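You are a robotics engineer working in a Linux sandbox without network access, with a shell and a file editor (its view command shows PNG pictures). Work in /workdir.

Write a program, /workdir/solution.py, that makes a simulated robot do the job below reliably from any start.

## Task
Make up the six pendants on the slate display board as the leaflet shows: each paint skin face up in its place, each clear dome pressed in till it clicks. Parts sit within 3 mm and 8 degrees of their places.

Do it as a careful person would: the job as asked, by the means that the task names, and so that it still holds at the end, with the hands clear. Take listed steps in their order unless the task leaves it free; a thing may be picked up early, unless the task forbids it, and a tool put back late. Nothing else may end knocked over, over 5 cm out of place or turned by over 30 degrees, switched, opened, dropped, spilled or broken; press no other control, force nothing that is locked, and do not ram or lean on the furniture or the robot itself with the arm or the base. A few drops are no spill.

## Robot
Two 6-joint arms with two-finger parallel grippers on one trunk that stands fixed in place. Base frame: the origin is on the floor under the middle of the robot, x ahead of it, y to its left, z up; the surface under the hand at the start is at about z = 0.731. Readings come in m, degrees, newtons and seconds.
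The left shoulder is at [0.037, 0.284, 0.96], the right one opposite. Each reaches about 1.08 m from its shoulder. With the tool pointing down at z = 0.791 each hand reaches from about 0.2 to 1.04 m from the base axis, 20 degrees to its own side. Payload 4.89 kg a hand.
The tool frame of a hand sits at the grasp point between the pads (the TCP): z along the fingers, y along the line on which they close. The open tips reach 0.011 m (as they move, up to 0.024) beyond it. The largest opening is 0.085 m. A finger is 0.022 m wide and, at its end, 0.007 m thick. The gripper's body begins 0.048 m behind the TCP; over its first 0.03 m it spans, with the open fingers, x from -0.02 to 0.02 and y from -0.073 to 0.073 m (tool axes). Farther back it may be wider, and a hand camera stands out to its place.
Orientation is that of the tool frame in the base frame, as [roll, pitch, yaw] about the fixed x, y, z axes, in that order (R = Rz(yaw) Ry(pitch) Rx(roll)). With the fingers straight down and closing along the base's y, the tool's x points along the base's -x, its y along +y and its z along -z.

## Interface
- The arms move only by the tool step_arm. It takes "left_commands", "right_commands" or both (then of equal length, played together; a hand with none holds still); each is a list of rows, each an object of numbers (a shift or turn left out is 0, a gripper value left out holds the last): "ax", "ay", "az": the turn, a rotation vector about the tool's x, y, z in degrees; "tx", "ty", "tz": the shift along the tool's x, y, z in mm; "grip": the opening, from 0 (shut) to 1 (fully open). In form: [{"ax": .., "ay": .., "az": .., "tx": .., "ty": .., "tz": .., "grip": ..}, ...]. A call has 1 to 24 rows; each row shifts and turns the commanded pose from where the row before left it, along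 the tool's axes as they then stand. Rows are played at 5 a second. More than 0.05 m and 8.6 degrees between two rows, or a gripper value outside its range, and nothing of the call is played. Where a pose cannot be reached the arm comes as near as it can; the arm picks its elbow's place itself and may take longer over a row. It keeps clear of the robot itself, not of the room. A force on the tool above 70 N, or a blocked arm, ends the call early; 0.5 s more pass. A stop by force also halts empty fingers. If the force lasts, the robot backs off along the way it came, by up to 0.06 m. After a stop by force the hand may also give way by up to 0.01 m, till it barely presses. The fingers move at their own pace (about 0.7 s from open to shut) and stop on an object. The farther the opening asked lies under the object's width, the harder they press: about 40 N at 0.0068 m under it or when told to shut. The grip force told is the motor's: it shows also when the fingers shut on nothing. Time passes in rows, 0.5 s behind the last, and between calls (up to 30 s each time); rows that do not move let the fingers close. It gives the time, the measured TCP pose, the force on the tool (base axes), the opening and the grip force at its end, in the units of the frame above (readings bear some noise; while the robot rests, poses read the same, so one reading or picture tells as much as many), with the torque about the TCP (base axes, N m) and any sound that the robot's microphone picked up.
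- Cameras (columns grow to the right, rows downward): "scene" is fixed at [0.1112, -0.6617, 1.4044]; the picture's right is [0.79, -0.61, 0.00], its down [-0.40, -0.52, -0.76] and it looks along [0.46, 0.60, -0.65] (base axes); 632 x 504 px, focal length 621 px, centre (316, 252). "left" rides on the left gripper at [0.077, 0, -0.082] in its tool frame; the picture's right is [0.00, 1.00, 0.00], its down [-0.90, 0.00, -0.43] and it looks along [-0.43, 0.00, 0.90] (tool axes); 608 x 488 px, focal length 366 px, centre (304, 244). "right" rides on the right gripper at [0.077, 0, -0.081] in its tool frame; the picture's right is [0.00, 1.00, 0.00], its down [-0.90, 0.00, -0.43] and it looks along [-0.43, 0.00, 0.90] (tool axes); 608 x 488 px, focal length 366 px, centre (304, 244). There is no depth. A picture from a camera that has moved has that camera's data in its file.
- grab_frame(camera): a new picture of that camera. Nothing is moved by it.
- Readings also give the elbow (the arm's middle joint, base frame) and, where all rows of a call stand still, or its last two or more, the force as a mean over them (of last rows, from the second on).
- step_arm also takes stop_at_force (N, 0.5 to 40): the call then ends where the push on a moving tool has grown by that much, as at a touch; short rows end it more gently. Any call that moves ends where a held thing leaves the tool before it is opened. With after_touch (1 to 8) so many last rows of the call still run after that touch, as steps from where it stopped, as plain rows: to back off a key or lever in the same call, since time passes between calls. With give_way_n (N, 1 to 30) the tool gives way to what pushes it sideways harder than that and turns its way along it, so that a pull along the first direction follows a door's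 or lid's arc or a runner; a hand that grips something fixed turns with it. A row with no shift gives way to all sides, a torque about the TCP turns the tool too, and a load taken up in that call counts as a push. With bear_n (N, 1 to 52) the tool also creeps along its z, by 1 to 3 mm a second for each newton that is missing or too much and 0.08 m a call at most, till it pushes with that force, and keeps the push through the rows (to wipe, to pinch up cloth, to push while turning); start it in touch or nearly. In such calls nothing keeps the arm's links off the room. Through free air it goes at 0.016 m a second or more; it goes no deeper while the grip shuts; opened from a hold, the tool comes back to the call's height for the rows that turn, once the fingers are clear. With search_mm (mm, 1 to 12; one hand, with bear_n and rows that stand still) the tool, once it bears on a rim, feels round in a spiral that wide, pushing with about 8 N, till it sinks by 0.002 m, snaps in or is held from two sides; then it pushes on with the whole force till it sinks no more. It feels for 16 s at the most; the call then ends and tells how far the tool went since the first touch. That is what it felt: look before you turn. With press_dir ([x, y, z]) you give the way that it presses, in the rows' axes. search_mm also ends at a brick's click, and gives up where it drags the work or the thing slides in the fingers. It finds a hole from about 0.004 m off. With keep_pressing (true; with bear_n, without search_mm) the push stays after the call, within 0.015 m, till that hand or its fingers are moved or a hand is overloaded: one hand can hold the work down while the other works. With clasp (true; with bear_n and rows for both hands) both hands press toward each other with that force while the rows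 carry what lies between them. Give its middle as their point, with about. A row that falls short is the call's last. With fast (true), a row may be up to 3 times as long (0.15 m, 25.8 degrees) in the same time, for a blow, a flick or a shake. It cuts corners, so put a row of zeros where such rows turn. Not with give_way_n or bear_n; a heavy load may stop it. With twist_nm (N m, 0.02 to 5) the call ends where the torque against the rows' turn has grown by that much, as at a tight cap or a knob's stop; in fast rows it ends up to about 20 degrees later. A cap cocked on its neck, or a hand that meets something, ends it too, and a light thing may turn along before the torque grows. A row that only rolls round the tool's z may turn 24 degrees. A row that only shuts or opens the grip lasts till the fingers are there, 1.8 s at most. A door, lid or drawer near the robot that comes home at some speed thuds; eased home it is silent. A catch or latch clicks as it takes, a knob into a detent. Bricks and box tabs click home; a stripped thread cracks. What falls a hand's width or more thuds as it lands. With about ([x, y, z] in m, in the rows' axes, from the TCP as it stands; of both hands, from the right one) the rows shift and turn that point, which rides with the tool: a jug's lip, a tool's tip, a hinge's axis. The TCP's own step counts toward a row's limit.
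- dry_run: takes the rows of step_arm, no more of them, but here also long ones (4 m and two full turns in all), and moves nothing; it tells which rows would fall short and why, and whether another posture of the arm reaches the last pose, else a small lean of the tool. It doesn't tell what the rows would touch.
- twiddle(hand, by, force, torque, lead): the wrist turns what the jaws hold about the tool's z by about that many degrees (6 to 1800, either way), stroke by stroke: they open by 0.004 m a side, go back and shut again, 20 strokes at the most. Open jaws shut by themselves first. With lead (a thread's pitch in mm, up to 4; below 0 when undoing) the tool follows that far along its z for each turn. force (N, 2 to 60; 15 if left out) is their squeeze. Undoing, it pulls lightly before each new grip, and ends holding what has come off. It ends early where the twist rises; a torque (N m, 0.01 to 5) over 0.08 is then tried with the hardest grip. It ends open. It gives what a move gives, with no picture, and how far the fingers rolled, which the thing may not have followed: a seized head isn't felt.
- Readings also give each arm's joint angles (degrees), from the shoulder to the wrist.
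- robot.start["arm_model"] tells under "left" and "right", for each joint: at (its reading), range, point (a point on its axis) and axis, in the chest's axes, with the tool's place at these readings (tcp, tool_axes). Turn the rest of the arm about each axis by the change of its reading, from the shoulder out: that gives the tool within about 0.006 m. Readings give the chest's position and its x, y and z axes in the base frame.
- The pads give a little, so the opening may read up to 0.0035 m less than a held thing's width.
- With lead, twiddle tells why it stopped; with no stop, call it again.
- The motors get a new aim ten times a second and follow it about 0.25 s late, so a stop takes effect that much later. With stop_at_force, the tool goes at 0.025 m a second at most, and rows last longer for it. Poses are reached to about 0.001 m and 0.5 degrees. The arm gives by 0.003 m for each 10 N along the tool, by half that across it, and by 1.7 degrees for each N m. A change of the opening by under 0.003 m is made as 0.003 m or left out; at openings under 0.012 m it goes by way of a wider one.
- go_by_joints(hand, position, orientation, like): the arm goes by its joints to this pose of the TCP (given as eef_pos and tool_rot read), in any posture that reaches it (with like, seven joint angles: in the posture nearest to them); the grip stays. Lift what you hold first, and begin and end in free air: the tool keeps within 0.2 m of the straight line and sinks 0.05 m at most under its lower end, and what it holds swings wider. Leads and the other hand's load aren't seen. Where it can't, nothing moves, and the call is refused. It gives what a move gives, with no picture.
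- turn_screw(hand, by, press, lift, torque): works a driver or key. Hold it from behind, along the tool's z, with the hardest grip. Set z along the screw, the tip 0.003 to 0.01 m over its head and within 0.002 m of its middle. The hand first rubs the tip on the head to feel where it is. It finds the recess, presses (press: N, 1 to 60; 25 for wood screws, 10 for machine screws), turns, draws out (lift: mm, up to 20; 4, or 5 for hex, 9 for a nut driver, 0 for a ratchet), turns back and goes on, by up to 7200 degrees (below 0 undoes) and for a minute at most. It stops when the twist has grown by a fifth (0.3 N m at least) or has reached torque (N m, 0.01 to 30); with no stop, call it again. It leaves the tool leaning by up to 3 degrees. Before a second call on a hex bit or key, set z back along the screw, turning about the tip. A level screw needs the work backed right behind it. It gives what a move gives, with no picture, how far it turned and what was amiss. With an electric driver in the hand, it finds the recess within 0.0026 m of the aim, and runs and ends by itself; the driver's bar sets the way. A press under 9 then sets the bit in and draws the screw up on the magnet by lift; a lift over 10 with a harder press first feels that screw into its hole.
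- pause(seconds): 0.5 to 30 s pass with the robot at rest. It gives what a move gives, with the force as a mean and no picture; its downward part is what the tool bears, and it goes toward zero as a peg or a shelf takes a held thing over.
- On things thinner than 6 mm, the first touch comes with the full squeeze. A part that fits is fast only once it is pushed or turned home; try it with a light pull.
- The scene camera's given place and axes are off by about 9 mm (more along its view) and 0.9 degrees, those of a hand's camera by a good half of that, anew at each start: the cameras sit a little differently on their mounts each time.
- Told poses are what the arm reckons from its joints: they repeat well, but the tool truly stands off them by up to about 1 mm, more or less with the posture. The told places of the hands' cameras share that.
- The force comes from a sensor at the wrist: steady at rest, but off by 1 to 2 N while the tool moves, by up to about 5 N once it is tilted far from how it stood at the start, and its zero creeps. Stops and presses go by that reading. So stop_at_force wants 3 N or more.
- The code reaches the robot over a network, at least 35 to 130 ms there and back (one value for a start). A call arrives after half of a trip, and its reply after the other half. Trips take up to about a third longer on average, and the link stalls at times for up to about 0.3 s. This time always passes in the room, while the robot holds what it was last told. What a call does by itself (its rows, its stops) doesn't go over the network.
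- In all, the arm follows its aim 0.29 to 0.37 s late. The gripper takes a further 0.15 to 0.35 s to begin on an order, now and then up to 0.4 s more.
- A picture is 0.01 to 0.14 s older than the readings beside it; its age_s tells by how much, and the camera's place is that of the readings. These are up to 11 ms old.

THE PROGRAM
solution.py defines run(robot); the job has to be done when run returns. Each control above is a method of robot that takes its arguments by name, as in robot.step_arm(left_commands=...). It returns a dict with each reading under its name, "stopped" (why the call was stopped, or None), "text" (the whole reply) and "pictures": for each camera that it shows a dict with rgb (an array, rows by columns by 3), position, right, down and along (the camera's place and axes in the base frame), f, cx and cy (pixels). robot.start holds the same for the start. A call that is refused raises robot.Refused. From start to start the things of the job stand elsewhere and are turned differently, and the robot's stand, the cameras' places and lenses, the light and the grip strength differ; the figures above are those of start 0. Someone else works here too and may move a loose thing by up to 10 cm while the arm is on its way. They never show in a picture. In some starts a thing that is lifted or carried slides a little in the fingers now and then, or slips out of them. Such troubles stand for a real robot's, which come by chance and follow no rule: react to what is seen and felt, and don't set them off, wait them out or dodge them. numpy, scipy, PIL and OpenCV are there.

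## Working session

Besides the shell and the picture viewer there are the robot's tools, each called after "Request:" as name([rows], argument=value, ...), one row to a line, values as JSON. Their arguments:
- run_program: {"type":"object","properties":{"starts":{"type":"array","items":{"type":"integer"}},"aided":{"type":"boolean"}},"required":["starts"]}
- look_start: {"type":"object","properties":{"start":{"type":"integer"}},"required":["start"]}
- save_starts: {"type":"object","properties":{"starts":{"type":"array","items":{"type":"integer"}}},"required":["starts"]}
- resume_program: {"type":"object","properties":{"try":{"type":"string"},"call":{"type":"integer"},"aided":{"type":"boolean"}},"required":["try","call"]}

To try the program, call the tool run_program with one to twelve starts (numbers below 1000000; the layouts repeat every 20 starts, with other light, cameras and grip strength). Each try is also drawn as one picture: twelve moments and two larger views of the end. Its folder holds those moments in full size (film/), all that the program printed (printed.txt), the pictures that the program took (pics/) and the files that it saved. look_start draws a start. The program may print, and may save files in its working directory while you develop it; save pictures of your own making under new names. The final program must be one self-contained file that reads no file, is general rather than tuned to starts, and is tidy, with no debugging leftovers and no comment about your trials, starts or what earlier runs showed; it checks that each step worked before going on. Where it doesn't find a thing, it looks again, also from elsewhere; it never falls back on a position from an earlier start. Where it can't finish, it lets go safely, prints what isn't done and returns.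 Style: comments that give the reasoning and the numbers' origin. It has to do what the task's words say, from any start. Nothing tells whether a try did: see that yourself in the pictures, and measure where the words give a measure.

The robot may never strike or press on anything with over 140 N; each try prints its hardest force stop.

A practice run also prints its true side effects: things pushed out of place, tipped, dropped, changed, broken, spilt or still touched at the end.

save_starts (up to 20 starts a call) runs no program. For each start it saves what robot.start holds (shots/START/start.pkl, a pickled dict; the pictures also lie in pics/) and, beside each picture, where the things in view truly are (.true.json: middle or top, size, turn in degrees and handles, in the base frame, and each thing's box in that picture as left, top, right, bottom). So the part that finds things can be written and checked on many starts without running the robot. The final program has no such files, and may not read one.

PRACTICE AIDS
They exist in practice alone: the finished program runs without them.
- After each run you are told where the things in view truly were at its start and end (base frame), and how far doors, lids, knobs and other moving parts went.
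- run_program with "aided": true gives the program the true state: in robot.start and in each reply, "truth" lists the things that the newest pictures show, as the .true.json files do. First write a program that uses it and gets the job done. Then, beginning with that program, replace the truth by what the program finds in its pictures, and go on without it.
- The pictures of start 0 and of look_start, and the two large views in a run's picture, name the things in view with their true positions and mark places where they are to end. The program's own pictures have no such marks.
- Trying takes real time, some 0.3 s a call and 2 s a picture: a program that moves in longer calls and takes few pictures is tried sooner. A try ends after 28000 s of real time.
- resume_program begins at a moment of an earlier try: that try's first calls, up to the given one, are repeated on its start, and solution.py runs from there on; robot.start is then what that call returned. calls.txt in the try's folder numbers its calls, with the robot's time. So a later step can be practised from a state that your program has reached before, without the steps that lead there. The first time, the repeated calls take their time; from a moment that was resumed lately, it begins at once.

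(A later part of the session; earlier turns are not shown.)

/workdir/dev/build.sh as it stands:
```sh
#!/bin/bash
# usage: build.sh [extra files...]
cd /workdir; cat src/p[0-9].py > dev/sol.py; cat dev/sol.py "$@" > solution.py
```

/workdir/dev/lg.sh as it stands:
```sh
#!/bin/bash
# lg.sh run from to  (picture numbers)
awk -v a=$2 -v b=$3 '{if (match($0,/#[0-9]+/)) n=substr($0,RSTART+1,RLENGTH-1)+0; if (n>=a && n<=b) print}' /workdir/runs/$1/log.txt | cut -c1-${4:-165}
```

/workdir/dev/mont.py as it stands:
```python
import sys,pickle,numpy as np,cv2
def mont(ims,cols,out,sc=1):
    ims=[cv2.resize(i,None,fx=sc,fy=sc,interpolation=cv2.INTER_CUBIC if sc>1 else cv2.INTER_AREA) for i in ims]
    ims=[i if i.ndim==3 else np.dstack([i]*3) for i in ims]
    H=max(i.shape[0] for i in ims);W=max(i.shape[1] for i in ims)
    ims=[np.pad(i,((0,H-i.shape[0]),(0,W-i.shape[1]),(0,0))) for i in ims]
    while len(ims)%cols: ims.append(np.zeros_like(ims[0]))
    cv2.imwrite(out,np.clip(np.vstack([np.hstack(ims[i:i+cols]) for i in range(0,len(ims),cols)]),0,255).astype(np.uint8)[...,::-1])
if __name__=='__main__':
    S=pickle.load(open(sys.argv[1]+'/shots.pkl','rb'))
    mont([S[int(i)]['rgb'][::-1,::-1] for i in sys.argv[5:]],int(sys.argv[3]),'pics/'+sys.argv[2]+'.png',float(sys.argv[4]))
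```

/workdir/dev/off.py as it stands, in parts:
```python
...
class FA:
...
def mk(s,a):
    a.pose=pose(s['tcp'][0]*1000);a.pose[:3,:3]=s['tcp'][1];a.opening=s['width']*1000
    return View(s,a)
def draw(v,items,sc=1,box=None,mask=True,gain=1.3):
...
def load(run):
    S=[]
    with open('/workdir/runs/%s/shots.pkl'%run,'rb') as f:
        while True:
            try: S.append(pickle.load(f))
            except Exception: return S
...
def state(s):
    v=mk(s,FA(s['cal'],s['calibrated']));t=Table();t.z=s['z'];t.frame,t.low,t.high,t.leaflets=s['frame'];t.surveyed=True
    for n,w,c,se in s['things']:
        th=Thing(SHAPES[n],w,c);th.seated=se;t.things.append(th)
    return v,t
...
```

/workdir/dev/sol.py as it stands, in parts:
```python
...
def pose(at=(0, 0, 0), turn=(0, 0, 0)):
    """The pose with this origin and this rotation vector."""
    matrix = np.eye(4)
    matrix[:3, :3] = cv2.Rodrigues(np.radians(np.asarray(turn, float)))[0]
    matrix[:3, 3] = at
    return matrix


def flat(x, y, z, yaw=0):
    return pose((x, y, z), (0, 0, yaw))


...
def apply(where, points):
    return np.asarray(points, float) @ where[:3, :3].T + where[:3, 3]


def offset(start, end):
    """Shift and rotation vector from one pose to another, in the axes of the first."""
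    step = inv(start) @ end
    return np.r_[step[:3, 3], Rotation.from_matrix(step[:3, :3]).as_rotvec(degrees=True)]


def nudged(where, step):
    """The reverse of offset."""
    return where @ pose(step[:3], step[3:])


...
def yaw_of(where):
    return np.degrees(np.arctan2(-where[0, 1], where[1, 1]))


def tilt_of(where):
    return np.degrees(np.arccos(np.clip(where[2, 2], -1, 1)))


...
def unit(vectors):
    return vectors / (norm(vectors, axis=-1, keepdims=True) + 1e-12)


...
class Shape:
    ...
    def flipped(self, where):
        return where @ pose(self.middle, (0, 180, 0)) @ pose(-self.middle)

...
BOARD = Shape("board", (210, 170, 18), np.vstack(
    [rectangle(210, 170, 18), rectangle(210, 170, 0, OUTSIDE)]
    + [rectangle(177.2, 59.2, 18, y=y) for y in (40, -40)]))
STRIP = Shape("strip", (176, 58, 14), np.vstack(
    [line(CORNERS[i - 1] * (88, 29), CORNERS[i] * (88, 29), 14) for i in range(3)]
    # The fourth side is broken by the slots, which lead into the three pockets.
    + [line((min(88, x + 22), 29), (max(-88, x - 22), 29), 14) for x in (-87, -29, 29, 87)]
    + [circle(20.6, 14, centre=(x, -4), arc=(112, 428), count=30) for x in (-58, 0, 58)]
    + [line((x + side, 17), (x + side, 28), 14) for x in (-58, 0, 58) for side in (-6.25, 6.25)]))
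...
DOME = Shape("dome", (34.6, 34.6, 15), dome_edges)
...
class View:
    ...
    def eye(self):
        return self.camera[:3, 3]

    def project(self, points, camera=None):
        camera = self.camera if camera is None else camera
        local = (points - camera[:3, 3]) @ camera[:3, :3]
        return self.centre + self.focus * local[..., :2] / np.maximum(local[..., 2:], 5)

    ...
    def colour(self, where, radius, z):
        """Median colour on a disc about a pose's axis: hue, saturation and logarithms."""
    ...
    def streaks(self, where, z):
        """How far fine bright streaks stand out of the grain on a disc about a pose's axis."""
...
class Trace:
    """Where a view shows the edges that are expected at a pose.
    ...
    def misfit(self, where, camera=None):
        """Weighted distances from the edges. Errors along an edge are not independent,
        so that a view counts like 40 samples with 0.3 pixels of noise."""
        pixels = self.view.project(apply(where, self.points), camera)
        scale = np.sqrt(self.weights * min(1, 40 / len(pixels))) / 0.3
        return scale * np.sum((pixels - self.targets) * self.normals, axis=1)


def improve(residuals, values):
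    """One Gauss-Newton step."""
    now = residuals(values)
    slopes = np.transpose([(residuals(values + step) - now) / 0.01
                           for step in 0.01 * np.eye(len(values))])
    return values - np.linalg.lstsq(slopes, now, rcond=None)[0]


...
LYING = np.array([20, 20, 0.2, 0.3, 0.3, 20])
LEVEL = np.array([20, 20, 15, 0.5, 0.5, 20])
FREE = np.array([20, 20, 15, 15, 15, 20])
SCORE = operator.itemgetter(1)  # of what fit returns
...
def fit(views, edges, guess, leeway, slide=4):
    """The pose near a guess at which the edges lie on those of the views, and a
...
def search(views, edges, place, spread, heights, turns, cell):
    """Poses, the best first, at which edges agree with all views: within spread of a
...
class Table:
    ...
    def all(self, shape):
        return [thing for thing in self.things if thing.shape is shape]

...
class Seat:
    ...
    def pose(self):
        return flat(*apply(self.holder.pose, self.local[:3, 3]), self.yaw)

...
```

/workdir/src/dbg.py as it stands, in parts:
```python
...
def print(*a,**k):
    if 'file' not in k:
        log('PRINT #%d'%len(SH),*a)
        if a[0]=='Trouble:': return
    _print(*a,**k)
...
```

```bash
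cd /workdir/dev; ./lg.sh 026_start221 141 163 280; echo;  ./lg.sh 026_start221 224 234 200; echo; ./lg.sh 026_start221 264 280 200
```

```text
 946.6 PRINT #141 Trouble: the part has slipped out
 946.6 find === yellow skin try 2 #141 (529.6 -17.4 747.3 y-85.9 t0.0)
 966.9 LOC3 skin 141 142 530 -17 -86 yellow 80 True
 966.9 examine #143 (539.1 -58.5 741.3 y-21.0 t180.0) level True TRUE d(-0.9 -0.5) foot737 y80 t180
 986.4 examine #145 (539.9 -58.2 741.3 y40.0 t180.0) level True TRUE d(-0.1 -0.2) foot737 y80 t180
 986.4 pick left cost 123.7 open 40 tool (526.2 -66.1 756.4 y-150.0 t115.0) -> (389.5 323.3 760.6 y-120.0 t130.0)
 994.1 SHORT left (526.2 -66.1 798.1 y-150.0 t115.0) got (526.6 -66.1 803.5 y-150.3 t122.8) [ 5.1   0.19 -1.93 -0.29 -7.8   0.04] [-0.4, 1.8, 1.2] room 49 reach 156 attempt/fill/pick/pick/travel
 994.1 picked #145  []
 994.1 PRINT #146 Trouble: the arm fell short of its goal
 994.1 find === yellow skin try 3 #146 (539.9 -58.2 741.3 y40.0 t180.0)
1007.9 examine #147 (539.5 -58.6 741.3 y79.0 t180.0) level True TRUE d(-0.5 -0.6) foot737 y80 t180
1022.6 examine #149 (540.1 -58.3 741.3 y-72.0 t180.0) level True TRUE d(0.1 -0.3) foot737 y80 t180
1022.6 pick left cost 128.1 open 44 tool (528.9 -69.5 756.4 y-135.0 t115.0) -> (389.5 323.3 760.6 y-120.0 t130.0)
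1032.8 lower touch True tips 11.9
1032.8 picked #149  []
1032.8 PRINT #150 Trouble: the fingers met something on the way down
1034.5 find === yellow skin try 4 #150 (540.1 -58.3 741.3 y-72.0 t180.0)
1039.0 examine #151 (539.7 -58.2 741.3 y37.0 t180.0) level True TRUE d(-0.3 -0.2) foot737 y80 t180
1039.0 pick left cost 138.0 open 40 tool (526.0 -66.1 756.4 y-150.0 t115.0) -> (389.5 323.3 760.6 y-120.0 t130.0)
1043.8 SHORT left (526.0 -66.1 798.1 y-150.0 t115.0) got (526.6 -66.2 802.7 y-148.5 t122.6) [ 4.38  0.39 -1.59  1.28 -7.6  -0.89] [-0.6, 1.2, 1.4] room 49 reach 194 attempt/fill/pick/pick/travel
1043.8 picked #151  []
1043.8 PRINT #152 Trouble: the arm fell short of its goal
1043.8 find === yellow skin try 5 #152 (539.7 -58.2 741.3 y37.0 t180.0)
1048.2 examine #153 (539.9 -58.2 741.3 y148.0 t180.0) level True TRUE d(-0.1 -0.2) foot737 y80 t180
1048.2 pick left cost 129.1 open 40 tool (526.2 -66.1 756.4 y-150.0 t115.0) -> (389.5 323.3 760.6 y-120.0 t130.0)
1052.3 SHORT left (526.2 -66.1 798.1 y-150.0 t115.0) got (526.8 -65.4 803.3 y-150.2 t122.5) [ 5.1  -0.28 -1.46 -0.15 -7.5   0.21] [-0.4, 1.1, 1.4] room 49 reach 156 attempt/fill/pick/pick/travel
1052.3 picked #153  []
1052.3 PRINT #154 Trouble: the arm fell short of its goal
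1052.3 find === yellow skin try 6 #154 (539.9 -58.2 741.3 y148.0 t180.0)
1066.2 examine #155 (539.5 -58.6 741.3 y129.0 t180.0) level True TRUE d(-0.5 -0.6) foot737 y80 t180
1080.8 examine #157 (539.7 -58.1 741.3 y58.0 t180.0) level True TRUE d(-0.3 -0.1) foot737 y80 t180
1080.8 pick left cost 127.4 open 45 tool (528.5 -69.3 756.4 y-135.0 t115.0) -> (389.5 323.3 760.6 y-120.0 t130.0)
1091.1 lower touch True tips 12.2
1091.1 picked #157  []
1091.1 PRINT #158 Trouble: the fingers met something on the way down
1092.8 find === yellow skin try 7 #158 (539.7 -58.1 741.3 y58.0 t180.0)
1097.3 examine #159 (539.9 -58.1 741.3 y163.0 t180.0) level True TRUE d(-0.1 -0.1) foot737 y80 t180
1097.3 pick left cost 111.4 open 45 tool (528.7 -69.3 756.4 y-135.0 t115.0) -> (389.5 323.3 760.6 y-120.0 t130.0)
1107.5 lower touch True tips 12.1
1107.5 picked #159  []
1107.5 PRINT #160 Trouble: the fingers met something on the way down
1109.2 find === yellow skin try 8 #160 (539.9 -58.1 741.3 y163.0 t180.0)
1113.7 examine #161 (540.2 -58.3 741.3 y-44.0 t180.0) level True TRUE d(0.2 -0.3) foot737 y80 t180
1113.7 pick left cost 138.9 open 44 tool (529.0 -69.5 756.4 y-135.0 t115.0) -> (389.5 323.3 760.5 y-120.0 t130.0)
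1127.2 lower touch True tips 12.1
1127.2 picked #161  []
1127.2 PRINT #162 Trouble: the fingers met something on the way down
1128.9 find === yellow skin try 9 #162 (540.2 -58.3 741.3 y-44.0 t180.0)
1133.4 examine #163 (539.9 -58.1 741.3 y54.0 t180.0) level True TRUE d(-0.1 -0.1) foot737 y80 t180
1133.4 pick left cost 146.7 open 40 tool (526.2 -66.0 756.4 y-150.0 t115.0) -> (389.5 323.3 760.6 y-120.0 t130.0)
1138.0 SHORT left (526.2 -66.0 798.1 y-150.0 t115.0) got (527.2 -66.2 803.1 y-148.4 t122.6) [ 4.89  0.66 -1.42  1.4  -7.6  -0.77] [-0.6, 0.9, 0.8] room 49 reach 194 attempt/fill/pick/pick/travel
1138.0 picked #163  []

1565.1 hold #224 w33.7 at [-0.63 -0.51 23.03] d [ 0.03 -0.34  0.  ] rot [-0.24  0.6   0.  ] sc 0.71 0.71
1565.1 locate_holder #224 (467.7 17.2 760.2 y-82.8 t0.1) 0.83 
1565.1 INJECT skin
1566.9 read None injected F[-0.7, -0.4, 0.4]
1568.6 PRINT #225 Trouble: the part has slipped out
1572.7 LOC2 skin 225 226 467 17 -82 pink 80 True
1572.7 locate_holder #225 (467.9 17.6 759.5 y-82.4 t0.6) 0.62 
1572.7 sits False #226 [-6.46 11.57  7.78  0.67 -0.17 -6.56] 0.00 
1582.4 lower touch False tips 40.4
1596.6 lower touch False tips 40.1
1601.3 gather GATHERED
1605.4 locate_holder #227 (467.0 16.8 759.6 y-82.4 t0.6) 0.62 
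1605.4 sits False #228 [-7.29  7.84  7.74  0.08  0.11 -7.56] 0.00 
1605.4 find === pink skin try 2 #229 (473.8 25.1 771.5 y-90.0 t0.1)
1614.4 examine #231 (474.0 25.0 771.5 y-89.0 t0.2) level False 
1621.9 locate_holder #232 (467.1 16.9 759.6 y-82.4 t0.3) 0.58 
1621.9 sits False #233 [-7.24  7.76  8.23  0.43 -0.32 -6.56] 0.00 
1629.7 lower touch False tips 40.7
1643.7 lower touch False tips 41.0
1648.6 gather GATHERED
1652.7 locate_holder #234 (466.9 16.7 759.5 y-82.4 t0.2) 0.92 

2024.3 picked #265 (347.5 90.2 737.6 y180.0 t0.2) 0.42 (348.2 88.9 737.6 y180.0 t0.2) 0.48 
2027.2 hold #266 w34.0 at [-0.51  0.16 25.85] d [1.08 0.1  0.  ] rot [-0.6 -1.7  0. ] sc 0.41 0.47
2027.2 locate_holder #266 (451.4 132.7 760.2 y-82.4 t0.0) 0.94 
2034.4 lower touch True tips 34.8 foot 32.0
2044.9 lower touch True tips 45.6
2054.2 press False
2061.5 lower touch False tips 40.1
2075.2 lower touch False tips 39.5
2080.0 gather GATHERED
2089.5 lower touch False tips 44.5
2090.7 press False
2090.7 PRINT #267 Trouble: the part does not sit in its seat
2097.7 lower touch False tips 44.3
2099.0 press False
2099.0 find === dome of the blue pendant try 3 #267 (451.2 133.3 769.3 y-172.5 t0.2)
2113.8 LOC3 dome 267 268 451 133 -173 None 22 False
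2123.6 PRINT #271 Trouble: the part is no longer where it was seen
2135.7 lower touch False tips 44.4
2137.0 press False
2137.0 find === dome of the blue pendant try 4 #271 (331.3 -268.8 743.9 y0.0 t0.0)
2150.6 examine #272 (332.1 -268.9 743.3 y90.0 t0.0) level True 
2150.6 pick left cost 4.8 open 49 tool (332.1 -268.9 769.5 y150.0 t180.0) -> (451.4 132.7 793.8 y-172.4 t180.0)
2163.1 lower touch False tips 11.0
2167.6 picked #274 (332.2 -268.7 743.3 y90.0 t0.2) 0.89 (332.0 -268.6 743.3 y90.0 t0.3) 0.92 
2172.6 hold #275 w34.3 at [-0.21 -0.34 26.18] d [-0.04 -0.09  0.  ] rot [0.36 0.92 0.  ] sc 0.60 0.60
2172.6 locate_holder #275 (451.8 132.5 760.2 y-82.4 t0.0) 0.90 
2178.2 lower touch True tips 47.4 foot 44.3
2178.2 PRINT #276 Trouble: something lies on the seat
2182.5 hold #276 w34.3 at [-0.15 -0.48 26.18] d [ 0.06 -0.14  0.  ] rot [-0.6  -0.55  0.  ] sc 0.74 0.74
2189.9 lower touch True tips 3.3 foot 0.2
2193.3 lay_down LAID (371.1 80.2 737.3 y127.4 t0.2)
2207.8 lower touch False tips 44.3
2209.1 press False
2209.1 find === dome of the blue pendant try 5 #278 (371.1 80.2 737.3 y127.4 t0.0)
2213.7 examine #279 (371.0 80.1 737.3 y-180.0 t0.0) level True 
2213.7 pick left cost 0.3 open 49 tool (371.0 80.1 763.5 y-165.0 t180.0) -> (451.8 132.5 793.8 y-157.4 t180.0)
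2228.1 lower touch False tips 4.8
```

```bash
cd /workdir/dev; cat off.py vc.py
```

```text
import pickle,sys,time
from sol import *
from mont import mont
np.set_printoptions(precision=2,suppress=True,linewidth=170)
cv2.setNumThreads(1)
class FA:
    def __init__(s,cal=np.zeros(6),c=False): s.mount_error=pose(cal[:3],cal[3:]);s.calibrated=c
def mk(s,a):
    a.pose=pose(s['tcp'][0]*1000);a.pose[:3,:3]=s['tcp'][1];a.opening=s['width']*1000
    return View(s,a)
def draw(v,items,sc=1,box=None,mask=True,gain=1.3):
    im=np.clip(v.rgb*gain,0,255).astype(np.uint8)
    if mask: im[cv2.morphologyEx(v.clear,cv2.MORPH_GRADIENT,np.ones((2,2),np.uint8))>0]=(0,120,255)
    im=cv2.resize(im,None,fx=sc,fy=sc,interpolation=cv2.INTER_CUBIC)
    for e,w,*lab in items:
        t=Trace(v,e,w)
        if not t.usable: continue
        uv=v.project(apply(w,t.points))
        for u,k in zip(uv,t.weights): cv2.circle(im,tuple(np.round((u+.5)*sc-.5).astype(int)),1 if sc>1 else 0,(255,0,0) if k<.4 else (255,255,0),-1)
        if lab: cv2.putText(im,lab[0],tuple((uv.mean(0)*sc+[-20,-18]).astype(int)),0,.4,(255,80,255),1)
    if box:
        c=(v.project(apply(items[0][1],[[0,0,5]]))[0]*sc).astype(int);im=np.pad(im,((box,box),(box,box),(0,0)))[max(0,c[1]):c[1]+2*box,max(0,c[0]):c[0]+2*box]
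    return im
def load(run):
    S=[]
    with open('/workdir/runs/%s/shots.pkl'%run,'rb') as f:
        while True:
            try: S.append(pickle.load(f))
            except Exception: return S
SHAPES={s.name:s for s in (BOARD,STRIP,BEZEL,SKIN,DOME,REST,MAT)}
def state(s):
    v=mk(s,FA(s['cal'],s['calibrated']));t=Table();t.z=s['z'];t.frame,t.low,t.high,t.leaflets=s['frame'];t.surveyed=True
    for n,w,c,se in s['things']:
        th=Thing(SHAPES[n],w,c);th.seated=se;t.things.append(th)
    return v,t
KEY={'strip':'display strip','bezel':'bezel','skin':'skin disc','dome':'dome','board':'display board'}
def trues(s,name):
    o=[]
    for t in s['truth'] or []:
        if 'centre' in t and KEY[name] in t['name']:
            c=np.array(t['centre'])*1000.
            if name=='bezel': c=c-apply(flat(0,0,0,t['yaw']),(0,4.8,0))
            o.append(dict(t,c=c,pose=flat(c[0],c[1],t['foot_top_z'][0]*1000,t['yaw'])))
    return o
def runs(*pre):
    import glob
    return [d.split('/')[-1] for p in pre for d in sorted(glob.glob('/workdir/runs/%s*'%p))]
class FR:
    Refused=ValueError
    def __init__(s,n): s.start=pickle.load(open('/workdir/shots/%d/start.pkl'%(n%20),'rb'))
def job(run,i,S=None):
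    S=S or load(run);j=Job(FR(int(run.split('start')[1])));v,t=state(S[i]);keep=t.frame,t.low,t.high
    for s in S[:i]:
        if s['why'].endswith('survey') or 'survey/sweep' in s['why']:
            cal=[x['cal'] for x in S if x['hand']==s['hand']][-1];t.chart(mk(s,FA(cal,True)))
    t.frame,t.low,t.high=keep;j.table=j.arm.table=j.arm.other.table=t;j.board.part=t.all(BOARD)[0]
    for a in (j.arm,j.arm.other):
        B=a.bays();a.bay=a.pose=a.aim=[b for b,r in zip(B,a.room(B)) if r>10][0]
    for seat in j.seats:
        if seat.parent.part:
            for th in t.all(seat.shape):
                if th.seated and apart(th.pose,seat.pose)<8: seat.part=th
    return j
def cases(name,*pre):
    import glob
    for p in pre or ('',):
        for f in sorted(glob.glob('sets/%s*'%p)):
            for c in pickle.load(open(f,'rb')):
                if c[2]==name: yield c
def locs(*pre):
    import glob
    for p in pre or ('',):
        for f in sorted(glob.glob('locs/%s*'%p)):
            for r,i,n,x,y,yaw,col,sp,S in pickle.load(open(f,'rb')):
                V=[state(s)[0] for s in S];tb=state(S[-1])[1];q=min(tb.all(SHAPES[n]),key=lambda t:norm(t.middle[:2]-(x,y)));q.spread=sp
                T=[t for s in S for t in trues(s,n) if norm(t['c'][:2]-(x,y))<sp*1.6 and not(t['tilt']<2 and t['c'][2]>tb.z+25)]
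                yield r,i,V,tb,q,list({tuple(np.round(t['c'])):t for t in T}.values())
from off import *
# usage: vc.py out cols half scale run:idx,... : crops round the aim point (13 deg above the middle), no overlay but loose things
ims=[];h=int(sys.argv[3]);sc=float(sys.argv[4])
for a in sys.argv[5:]:
    r,ii=a.split(':');S=load(runs(r[:3]+'_start'+r[3:])[0])
    for i in ii.split(','):
        s=S[int(i)];v,t=state(s);cy=160 if 'look' in s['why'] or 'sweep' in s['why'] else 290
        im=draw(v,[(th.shape.edges,th.pose) for th in t.things if not th.seated and th.shape.round],sc,gain=1.25,mask=False)
        im=np.ascontiguousarray(im[int(max(0,cy-h)*sc):int((cy+h)*sc),int((304-h)*sc):int((304+h)*sc)][::-1,::-1])
        cv2.putText(im,'%s #%s'%(r[3:],i),(5,18),0,.55,(255,255,255),2);ims.append(im)
    del S
mont(ims,int(sys.argv[2]),'/workdir/pics/%s.png'%sys.argv[1],1)
```

```bash
cd /workdir/dev; python vc.py a 4 90 1.8 026221:261,262,263,264,265,267,268,269; grep -B1 -A1 snap ../runs/026_start221/log.txt | head -20
```

```text
1707.2 lower touch True tips 46.2
1712.9 read snap None F[-6.4, 1.4, 38.8]
1714.6 press True
--
1923.2 lower touch True tips 46.0
1928.9 read snap None F[-8.3, -4.0, 38.3]
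1930.6 press True
--
3073.4 lower touch True tips 46.0
3077.2 read snap None F[-4.7, -4.0, 25.9]
3078.9 press True
--
3167.4 lower touch True tips 45.9
3171.2 read snap None F[-4.2, -3.2, 26.4]
3172.9 press True
```

View /workdir/pics/a.png

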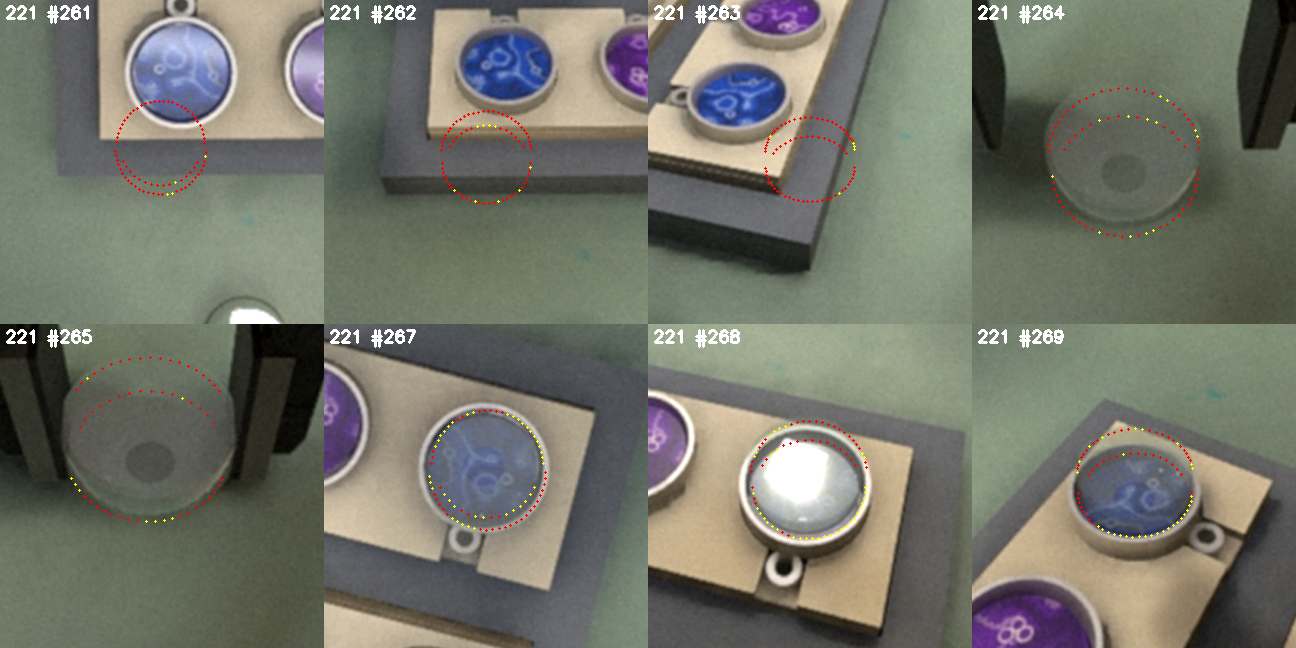

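```bash
cd /workdir/dev; ./build.sh; cat > t60.py <<'EOF'
from off import *
S=load('026_start221')
for i in range(6,32): print(i,S[i]['hand'],S[i]['why'],np.round(S[i]['tcp'][0]*1000))
V=[state(S[i])[0] for i in (261,262,263)]
w=flat(345.8,91.8,737.3)
for v in V:
    print(v.project(apply(w,DOME.middle)),unit(v.eye-w[:3,3])[2],v.streaks(w,7.5),v.colour(w,11,7.5)[2])
for i in (264,265):
    v=state(S[i])[0]
    print([fit([v],DOME.edges,x,LYING,6)[1] for x in (w,DOME.flipped(w))])
ims=[]
for i in range(8,23):
    v,t=state(S[i]);ims.append(draw(v,[(BOARD.edges,t.all(BOARD)[0].pose)],1))
mont(ims,5,'/workdir/pics/a.png',0.45)
EOF
python t60.py
```

```text
6 right run/survey [ 570. -433. 1145.]
7 right run/survey [ 570. -433. 1145.]
8 right use/calibrate [510.  97. 958.]
9 right use/calibrate [498. 186. 815.]
10 right use/calibrate [430. 152. 814.]
11 right use/calibrate [480. 109. 862.]
12 right use/calibrate [505.  90. 867.]
13 right use/calibrate [530.  67. 862.]
14 right use/calibrate [579.  24. 814.]
15 right use/look [ 505.   89. 1000.]
16 right use/calibrate [511.  97. 960.]
17 right use/calibrate [498. 187. 815.]
18 right use/calibrate [430. 152. 815.]
19 right use/calibrate [479. 109. 862.]
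20 right use/calibrate [505.  90. 867.]
21 right use/calibrate [529.  68. 862.]
22 right use/calibrate [579.  24. 815.]
23 right use/look [ 505.   89. 1000.]
24 right use/calibrate [303.  80. 955.]
25 right use/calibrate [341. 159. 810.]
26 right use/calibrate [211. 112. 810.]
27 right use/calibrate [270.  83. 858.]
28 right use/calibrate [299.  72. 862.]
29 right use/calibrate [329.  58. 858.]
30 right use/calibrate [388.  29. 810.]
31 left use/calibrate [516.  82. 958.]
[255.83  59.12] 0.8933129027890844 0.15990616 [4.83 4.9  4.78]
[242.92  31.39] 0.9762592180276558 0.010694357 [4.76 4.84 4.73]
[187.01 168.37] 0.7033909414103727 0.037858292 [4.85 4.93 4.83]
[np.float64(0.4127840369700025), np.float64(0.4886246943679844)]
[np.float64(0.2729367077408296), np.float64(0.4255488001517686)]
```

View /workdir/pics/a.png

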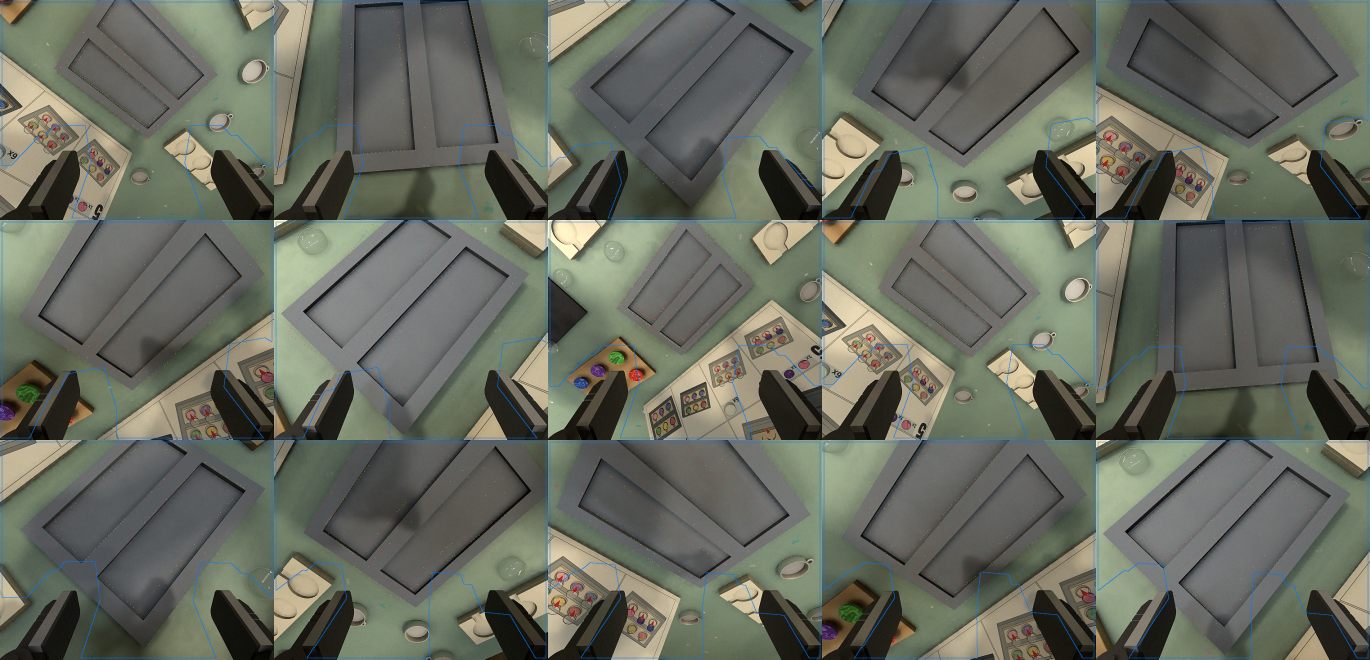

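```bash
cd /workdir/dev; cat > t61.py <<'EOF'
from off import *
S=load('026_start221')
for rng in (range(8,15),range(16,23),range(24,31)):
    a=FA();thing=state(S[rng[0]])[1].all(BOARD if rng[0]<24 else STRIP)[0];shape=thing.shape;traces=[];values=np.zeros(12);leeway = np.r_[LEVEL, 5, 5, 5, 0.6, 0.6, 0.6]
    print(thing.pose[:3,3],tilt_of(thing.pose),S[rng[0]]['f'])
    def residuals(v):
        where, error = nudged(thing.pose, v[:6]), nudged(np.eye(4), v[6:])
        return np.concatenate([trace.misfit(where, trace.view.told @ error) for trace in traces]+ [v / leeway])
    for i in rng:
        view=mk(S[i],a);guess = nudged(thing.pose, values[:6])
        turns = [flat(0, 0, 0, yaw_of(guess) + yaw) for yaw in (-1.5, 0, 1.5)]
        guesses = search([view], shape.outline, guess[:3, 3], 40,guess[2, 3] + np.arange(-21, 22, 3), turns, 2)
        F=[fit([view], shape.edges, start, FREE) for start in [guess] + guesses[:3]];where,score=max(F,key=SCORE)
        if score > 0.55:
            traces.append(Trace(view, shape.edges, where));values = improve(residuals, improve(residuals, values));a.mount_error = nudged(np.eye(4), values[6:])
        print(i,np.array([f[1] for f in F]),offset(guess,where),values,0.3 * norm(residuals(values)) / np.sqrt(40 * len(traces)))
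EOF
python t61.py; grep -c "do not agree" ../runs/02[0-6]*/log.txt | grep -v ":0"
```

```text
[504.59  88.39 730.2 ] 0.16476891332833585 366.3
8 [0.39 0.72 0.68 0.74] [-19.36   5.74  19.07  -0.29  -0.12   0.17] [-18.36   6.18  17.05  -0.12  -0.07   0.17   0.61   0.14   2.16   0.14   0.08   0.03] 0.20689122357601492
9 [0.55 0.93 0.41 0.43] [18.89  1.99 -2.95  0.15 -0.07 -0.08] [-8.49 23.15  9.71  1.19  0.81 -2.26  9.03 -7.03  8.97  0.67  1.26  2.39] 0.8087916487712419
10 [0.22 0.92 0.46 0.4 ] [-13.07  -7.6    0.88  -0.95  -0.05  -0.24] [ -6.76   4.28  -3.83   0.19  -1.59  -9.91 -16.97  -9.22  21.01  -1.33   1.98  10.1 ] 1.317243808066615
11 [0.27 0.42 0.28 0.39] [0.18 4.44 4.02 0.33 2.35 0.4 ] [ -6.76   4.28  -3.83   0.19  -1.59  -9.91 -16.97  -9.22  21.01  -1.33   1.98  10.1 ] 1.317243808066615
12 [0.36 0.33 0.38 0.34] [24.35 -5.26 -0.06  0.5   1.4  -0.1 ] [ -6.76   4.28  -3.83   0.19  -1.59  -9.91 -16.97  -9.22  21.01  -1.33   1.98  10.1 ] 1.317243808066615
13 [0.25 0.42 0.37 0.43] [12.08  2.14 17.27 -0.23  1.6  -0.25] [ -6.76   4.28  -3.83   0.19  -1.59  -9.91 -16.97  -9.22  21.01  -1.33   1.98  10.1 ] 1.317243808066615
14 [0.6  0.96 0.46 0.44] [ 1.73 -0.09  0.26 -1.33  3.32 -0.19] [ -6.13   3.97  -7.41   0.01  -0.09  -9.53 -18.68  -2.55  25.52   0.22   2.34   9.51] 1.2827940226071832
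[504.59  88.39 730.2 ] 0.16476891332833585 366.3
16 [0.41 0.75 0.74 0.67] [-4.67  5.76 19.07 -0.33 -0.03  0.16] [-4.43  6.33 17.02 -0.14 -0.01  0.16 -0.04 -0.38  1.91  0.15  0.11  0.05] 0.21665715441565006
17 [0.6  0.83 0.84 0.43] [-12.22   1.49  -2.25   0.19  -0.17  -0.1 ] [-14.    -1.92  18.36  -1.51   0.05   0.76  -4.04   3.13  -1.55   0.54  -1.31  -0.56] 0.7732427394054219
18 [0.28 0.85 0.42 0.48] [16.8   7.58 -0.65  0.55 -0.47  0.26] [-14.8   18.43  32.56  -2.3   -0.63   4.77  27.19  -3.65 -15.08   0.9   -3.56  -4.27] 1.8167252050380371
19 [0.27 0.5  0.33 0.47] [ -8.85  -8.17 -10.81   2.09  -1.41  -1.87] [-14.8   18.43  32.56  -2.3   -0.63   4.77  27.19  -3.65 -15.08   0.9   -3.56  -4.27] 1.8167252050380371
20 [0.23 0.46 0.42 0.35] [ 5.27  9.44 -6.1   1.    1.33 -1.99] [-14.8   18.43  32.56  -2.3   -0.63   4.77  27.19  -3.65 -15.08   0.9   -3.56  -4.27] 1.8167252050380371
21 [0.29 0.39 0.33 0.32] [ 24.98 -20.05  -2.05   3.36   1.64  -1.43] [-14.8   18.43  32.56  -2.3   -0.63   4.77  27.19  -3.65 -15.08   0.9   -3.56  -4.27] 1.8167252050380371
22 [0.16 0.62 0.43 0.43] [ 12.28 -33.54  -1.21   2.33   1.69   0.5 ] [-10.17   3.37   7.16  -0.93  -1.48  -1.33  -2.89  -0.08   9.87   1.13  -0.8    1.45] 4.490622610739656
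[299.41  70.65 729.88] 0.5326057198642544 366.3
24 [0.3  0.98 0.36 0.43] [ 5.4  -6.64 19.19  0.88  0.06  0.12] [ 5.2  -7.65 17.21  0.21  0.01  0.11 -0.29 -0.39  1.94  0.13  0.22  0.11] 0.12142448063317224
25 [0.23 0.97 0.4  0.29] [-5.69  2.66 -2.13  0.19  0.28 -0.23] [ 5.17 -7.01  7.58  0.56  0.07 -0.42 -0.15 -4.23 10.64  0.16  0.    0.54] 0.14735666361931843
26 [0.41 0.98 0.26 0.32] [ 6.68  2.7  -0.14 -0.17 -0.09 -0.02] [ 7.22 -2.38  7.39  0.42 -0.02 -0.33 -5.22 -3.98 10.87  0.24  0.02  0.45] 0.1397330570873477
27 [0.96 0.96 0.32 0.38] [ 0.1   0.09 -0.08 -0.27 -0.24  0.03] [ 7.26 -2.35  7.13  0.38 -0.13 -0.11 -5.15 -3.59 11.21  0.34  0.05  0.22] 0.1426315563137772
28 [0.97 0.97 0.26 0.23] [-0.03  0.2   0.02  0.23  0.1   0.04] [ 7.29 -2.3   7.21  0.41 -0.09 -0.02 -4.98 -3.73 11.12  0.31  0.02  0.14] 0.1525100757709345
29 [0.97 0.97 0.23 0.29] [ 0.37  0.11 -0.14  0.45 -0.06  0.02] [ 7.4  -2.35  7.25  0.44 -0.13 -0.11 -4.86 -3.61 11.07  0.36 -0.01  0.22] 0.2005666847925487
30 [0.98 0.98 0.24 0.25] [-0.35 -0.33 -0.08  0.07 -0.02 -0.02] [ 7.32 -2.39  7.39  0.47 -0.14 -0.22 -4.89 -3.55 10.89  0.35 -0.02  0.33] 0.2547347916704752
../runs/026_start221/log.txt:2
```

```bash
cd /workdir/dev; sed -i 's/np.arange(-21, 22, 3)/np.arange(-33, 34, 3)/; s/guesses\[:3\]/guesses[:6]/' t61.py; sed -i 's/^        if score > 0.55:/        if i in(8,16): print([(offset(guess,g),offset(guess,f[0])) for g,f in zip(guesses,F[1:])])\n        if score > 0.55:/' t61.py; python t61.py | head -18
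```

```text
[504.59  88.39 730.2 ] 0.16476891332833585 366.3
[(array([-3.12,  6.54, 20.99, -0.14,  0.09,  0.  ]), array([-4.77,  5.76, 19.02, -0.32, -0.07,  0.15])), (array([13.  ,  6.36, 20.96, -0.14,  0.09,  0.  ]), array([12.6 ,  5.92, 19.71,  0.05, -0.38,  0.2 ])), (array([-17.26,   6.44,  21.01,  -0.14,   0.09,   0.  ]), array([-19.36,   5.74,  19.07,  -0.29,  -0.12,   0.17])), (array([  7.61,  -3.14, -33.  ,  -0.14,   0.09,   0.  ]), array([  8.62,  -1.59, -35.3 ,  -1.02,   0.15,  -0.05])), (array([ 9.27,  8.81, -6.04, -0.14,  0.09,  0.  ]), array([ 8.8 ,  9.73, -6.32,  0.29, -1.47,  0.11])), (array([-7.66,  3.06,  0.  , -0.14,  0.09,  0.  ]), array([-6.15,  4.12,  3.7 ,  1.64,  3.24, -0.22]))]
8 [0.39 0.72 0.68 0.74 0.41 0.46 0.43] [-19.36   5.74  19.07  -0.29  -0.12   0.17] [-18.36   6.18  17.05  -0.12  -0.07   0.17   0.61   0.14   2.16   0.14   0.08   0.03] 0.20689122357601492
9 [0.55 0.93 0.43 0.41 0.43 0.35 0.31] [18.89  1.99 -2.95  0.15 -0.07 -0.08] [-8.49 23.15  9.71  1.19  0.81 -2.26  9.03 -7.03  8.97  0.67  1.26  2.39] 0.8087916487712419
10 [0.22 0.92 0.4  0.4  0.46 0.32 0.36] [-13.07  -7.6    0.88  -0.95  -0.05  -0.24] [ -6.76   4.28  -3.83   0.19  -1.59  -9.91 -16.97  -9.22  21.01  -1.33   1.98  10.1 ] 1.317243808066615
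11 [0.27 0.42 0.28 0.39 0.32 0.4  0.34] [0.18 4.44 4.02 0.33 2.35 0.4 ] [ -6.76   4.28  -3.83   0.19  -1.59  -9.91 -16.97  -9.22  21.01  -1.33   1.98  10.1 ] 1.317243808066615
12 [0.36 0.33 0.38 0.34 0.36 0.41 0.37] [15.18 16.85  7.95 -0.31  1.41 -1.18] [ -6.76   4.28  -3.83   0.19  -1.59  -9.91 -16.97  -9.22  21.01  -1.33   1.98  10.1 ] 1.317243808066615
13 [0.25 0.42 0.37 0.43 0.37 0.28 0.29] [12.08  2.14 17.27 -0.23  1.6  -0.25] [ -6.76   4.28  -3.83   0.19  -1.59  -9.91 -16.97  -9.22  21.01  -1.33   1.98  10.1 ] 1.317243808066615
14 [0.6  0.96 0.46 0.39 0.44 0.8  0.39] [ 1.73 -0.09  0.26 -1.33  3.32 -0.19] [ -6.13   3.97  -7.41   0.01  -0.09  -9.53 -18.68  -2.55  25.52   0.22   2.34   9.51] 1.2827940226071832
[504.59  88.39 730.2 ] 0.16476891332833585 366.3
[(array([-3.12,  6.54, 20.99, -0.14,  0.09,  0.  ]), array([-4.67,  5.76, 19.07, -0.33, -0.03,  0.16])), (array([-17.26,   6.44,  21.01,  -0.14,   0.09,   0.  ]), array([-19.16,   5.74,  19.13,  -0.3 ,  -0.1 ,   0.17])), (array([13.  ,  6.36, 20.96, -0.14,  0.09,  0.  ]), array([12.5 ,  5.91, 19.73,  0.04, -0.25,  0.15])), (array([  7.61,  -3.14, -33.  ,  -0.14,   0.09,   0.  ]), array([  9.56,  -1.42, -35.94,  -1.18,   0.81,  -0.15])), (array([ 9.27,  8.81, -6.04, -0.14,  0.09,  0.  ]), array([  8.15,   8.98, -10.14,  -0.21,  -0.75,   0.32])), (array([-7.66,  3.06,  0.  , -0.14,  0.09,  0.  ]), array([-5.86,  4.37,  4.05,  2.05,  2.57, -0.25]))]
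16 [0.41 0.75 0.74 0.67 0.4  0.44 0.42] [-4.67  5.76 19.07 -0.33 -0.03  0.16] [-4.43  6.33 17.02 -0.14 -0.01  0.16 -0.04 -0.38  1.91  0.15  0.11  0.05] 0.21665715441565006
17 [0.6  0.83 0.43 0.4  0.84 0.43 0.33] [-12.22   1.49  -2.25   0.19  -0.17  -0.1 ] [-14.    -1.92  18.36  -1.51   0.05   0.76  -4.04   3.13  -1.55   0.54  -1.31  -0.56] 0.7732427394054219
18 [0.28 0.85 0.45 0.42 0.48 0.67 0.37] [16.8   7.58 -0.65  0.55 -0.47  0.26] [-14.8   18.43  32.56  -2.3   -0.63   4.77  27.19  -3.65 -15.08   0.9   -3.56  -4.27] 1.8167252050380371
19 [0.27 0.5  0.34 0.33 0.28 0.47 0.32] [ -8.85  -8.17 -10.81   2.09  -1.41  -1.87] [-14.8   18.43  32.56  -2.3   -0.63   4.77  27.19  -3.65 -15.08   0.9   -3.56  -4.27] 1.8167252050380371
20 [0.23 0.46 0.42 0.35 0.31 0.3  0.49] [-22.54   3.26  24.22   1.46   0.54  -1.35] [-14.8   18.43  32.56  -2.3   -0.63   4.77  27.19  -3.65 -15.08   0.9   -3.56  -4.27] 1.8167252050380371
21 [0.29 0.39 0.35 0.33 0.32 0.29 0.33] [ 24.98 -20.05  -2.05   3.36   1.64  -1.43] [-14.8   18.43  32.56  -2.3   -0.63   4.77  27.19  -3.65 -15.08   0.9   -3.56  -4.27] 1.8167252050380371
22 [0.16 0.62 0.4  0.43 0.43 0.56 0.56] [ 12.28 -33.54  -1.21   2.33   1.69   0.5 ] [-10.17   3.37   7.16  -0.93  -1.48  -1.33  -2.89  -0.08   9.87   1.13  -0.8    1.45] 4.490622610739656
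```

```bash
cd /workdir/dev; cat > t62.py <<'EOF'
from off import *
S=load('026_start221');v,t=state(S[8]);g=t.all(BOARD)[0].pose
print(v.grain)
mont([draw(v,[(BOARD.edges,nudged(g,np.array(o)))],2)[:700,150:1050] for o in ([-4.77,  5.76, 19.02, -0.32, -0.07,  0.15],[-19.36,   5.74,  19.07,  -0.29,  -0.12,   0.17])],2,'/workdir/pics/a.png',.8)
EOF
python t62.py
```

```text
0.010137116
```

View /workdir/pics/a.png

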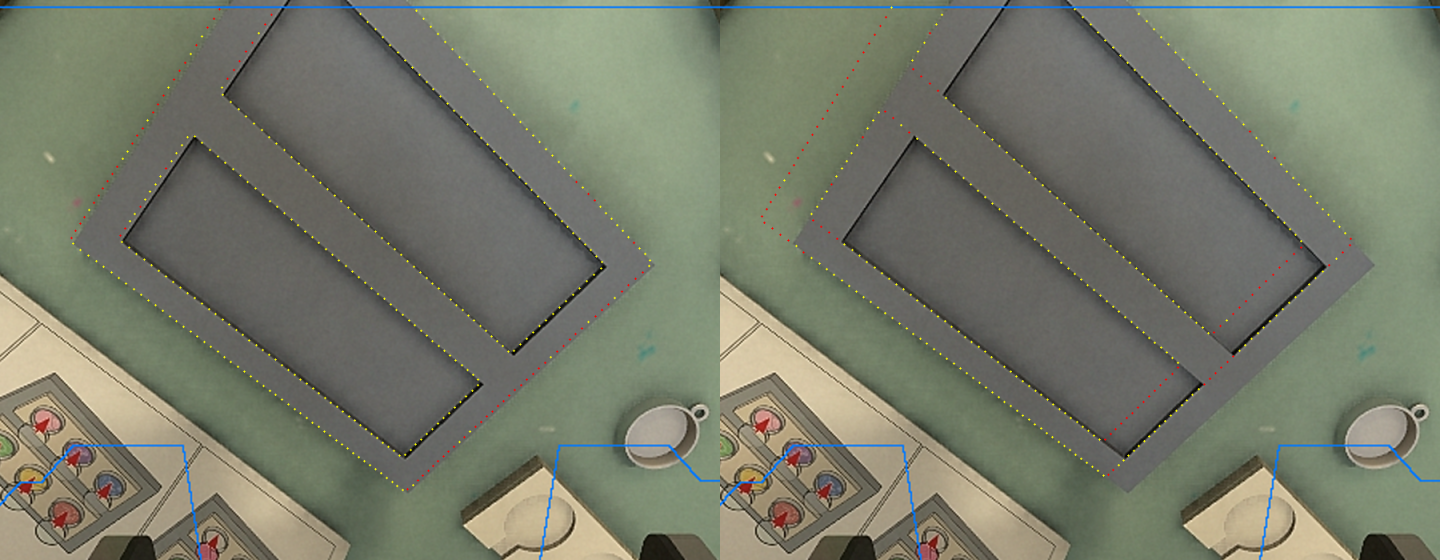

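```bash
cd /workdir/dev; sed -i 's/np.arange(-33, 34, 3)/np.arange(-27, 28, 3)/; s/guesses\[:6\]/guesses[:3]/; /if i in(8,16)/d; s/F=\[fit(\[view\], shape.edges, start, FREE)/F=[fit([view], shape.edges, fit([view], shape.edges, start, FREE)[0], FREE)/' t61.py; python t61.py | cut -c1-190
```

```text
[504.59  88.39 730.2 ] 0.16476891332833585 366.3
8 [0.41 0.9  0.74 0.74] [-2.95  5.76 19.02 -0.36 -0.17  0.18] [-3.23  6.39 16.93 -0.15 -0.06  0.18 -0.11 -0.41  1.89  0.21  0.06  0.03] 0.17527937135278993
9 [0.63 0.93 0.41 0.43] [ 3.01  1.09 -2.28  0.16 -0.   -0.08] [-3.77  9.54 14.24 -0.12  0.03  0.01  2.   -3.61  3.25  0.3  -0.06  0.15] 0.1806693725130018
10 [0.72 0.92 0.41 0.4 ] [-5.45  0.09  0.27  0.06  0.03  0.  ] [-6.64  2.99  6.89 -0.15  0.05 -0.26 -4.9  -3.99 11.16  0.31 -0.06  0.44] 0.19841353214798113
11 [0.94 0.94 0.75 0.81] [-0.23  0.1  -0.17  0.17  0.04  0.  ] [-6.73  2.98  6.79 -0.11  0.16  0.02 -4.78 -3.74 11.28  0.37 -0.03  0.14] 0.20730504477628323
12 [0.91 0.91 0.71 0.36] [-0.06 -0.17  0.02 -0.06 -0.07  0.01] [-6.78  2.94  6.84 -0.14  0.11 -0.06 -4.73 -3.98 11.2   0.33 -0.07  0.23] 0.20306834004749472
13 [0.9  0.9  0.74 0.45] [ 0.08  0.54 -0.16 -0.02  0.12 -0.01] [-6.71  3.18  6.99 -0.12  0.17  0.02 -4.36 -3.64 11.08  0.39 -0.08  0.15] 0.2532246832598537
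14 [0.96 0.96 0.46 0.47] [ 0.41 -0.34  0.19 -0.    0.01  0.02] [-6.62  3.11  6.94 -0.1   0.13 -0.18 -4.71 -3.74 11.14  0.36 -0.06  0.35] 0.29954078913107507
[504.59  88.39 730.2 ] 0.16476891332833585 366.3
16 [0.42 0.78 0.74 0.73] [-3.47  5.86 19.73 -0.01 -0.45  0.22] [-3.73  5.94 17.3  -0.07 -0.12  0.22 -0.06 -0.43  1.92  0.19 -0.06 -0.03] 0.23147946131529776
17 [0.59 0.92 0.84 0.38] [ 3.2   1.2  -2.44  0.    0.   -0.04] [-4.24  9.32 14.66 -0.09 -0.07  0.21  1.96 -3.99  3.11  0.22 -0.09 -0.04] 0.21137027690489793
18 [0.72 0.72 0.45 0.4 ] [-0.47 -0.05 -0.22  0.11  0.07 -0.01] [-4.43  8.81 13.8  -0.02  0.07  0.22  1.43 -3.54  3.97  0.34 -0.09 -0.05] 0.21668047521640538
19 [0.22 0.94 0.75 0.46] [-8.28 -3.29 -0.41 -0.16 -0.08 -0.03] [-6.17  4.98  5.4  -0.18  0.96  1.52 -2.3   1.63 13.77  1.72  0.22 -1.43] 1.0633964414947528
20 [0.52 0.9  0.49 0.59] [ 1.62 -1.81  0.84  0.48  0.68 -0.12] [-6.35  3.72  6.41 -0.09  0.23  0.72 -3.56 -2.61 11.71  0.67  0.05 -0.58] 1.081319932229835
21 [0.9  0.9  0.44 0.73] [ 0.04 -1.35 -0.03  0.32 -0.07  0.01] [-6.53  3.13  6.11 -0.08  0.05  0.47 -4.67 -3.4  11.85  0.51  0.12 -0.32] 1.0449228757480322
22 [0.97 0.97 0.41 0.81] [ 0.55  0.01  0.25 -0.18 -0.17 -0.03] [-6.38  3.15  6.32 -0.11 -0.01  0.18 -4.81 -3.43 11.65  0.47  0.08 -0.02] 0.9884088861901346
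[299.41  70.65 729.88] 0.5326057198642544 366.3
24 [0.31 0.98 0.33 0.44] [ 5.4  -6.64 19.2   0.88  0.06  0.12] [ 5.19 -7.64 17.21  0.21  0.01  0.11 -0.29 -0.39  1.94  0.13  0.22  0.11] 0.12177015023643441
25 [0.24 0.97 0.44 0.41] [-5.69  2.65 -2.13  0.19  0.28 -0.23] [ 5.17 -7.01  7.58  0.55  0.07 -0.42 -0.15 -4.23 10.64  0.16  0.    0.54] 0.14753457644937953
26 [0.41 0.98 0.25 0.32] [ 6.68  2.7  -0.14 -0.16 -0.09 -0.02] [ 7.21 -2.38  7.39  0.42 -0.02 -0.33 -5.22 -3.99 10.87  0.23  0.02  0.45] 0.13981336008324935
27 [0.96 0.96 0.33 0.37] [ 0.1   0.09 -0.08 -0.27 -0.24  0.03] [ 7.26 -2.35  7.13  0.38 -0.13 -0.12 -5.15 -3.59 11.21  0.34  0.05  0.23] 0.14272543897210896
28 [0.97 0.97 0.27 0.24] [-0.03  0.2   0.02  0.23  0.1   0.04] [ 7.29 -2.3   7.21  0.4  -0.09 -0.02 -4.98 -3.73 11.12  0.31  0.02  0.14] 0.1527055713793324
29 [0.97 0.97 0.26 0.3 ] [ 0.37  0.12 -0.14  0.45 -0.06  0.02] [ 7.4  -2.35  7.25  0.44 -0.13 -0.11 -4.86 -3.61 11.07  0.36 -0.01  0.22] 0.20066733373381357
30 [0.98 0.98 0.23 0.25] [-0.35 -0.33 -0.08  0.07 -0.02 -0.02] [ 7.32 -2.39  7.39  0.47 -0.14 -0.22 -4.89 -3.55 10.89  0.35 -0.02  0.33] 0.2547191117752677
```

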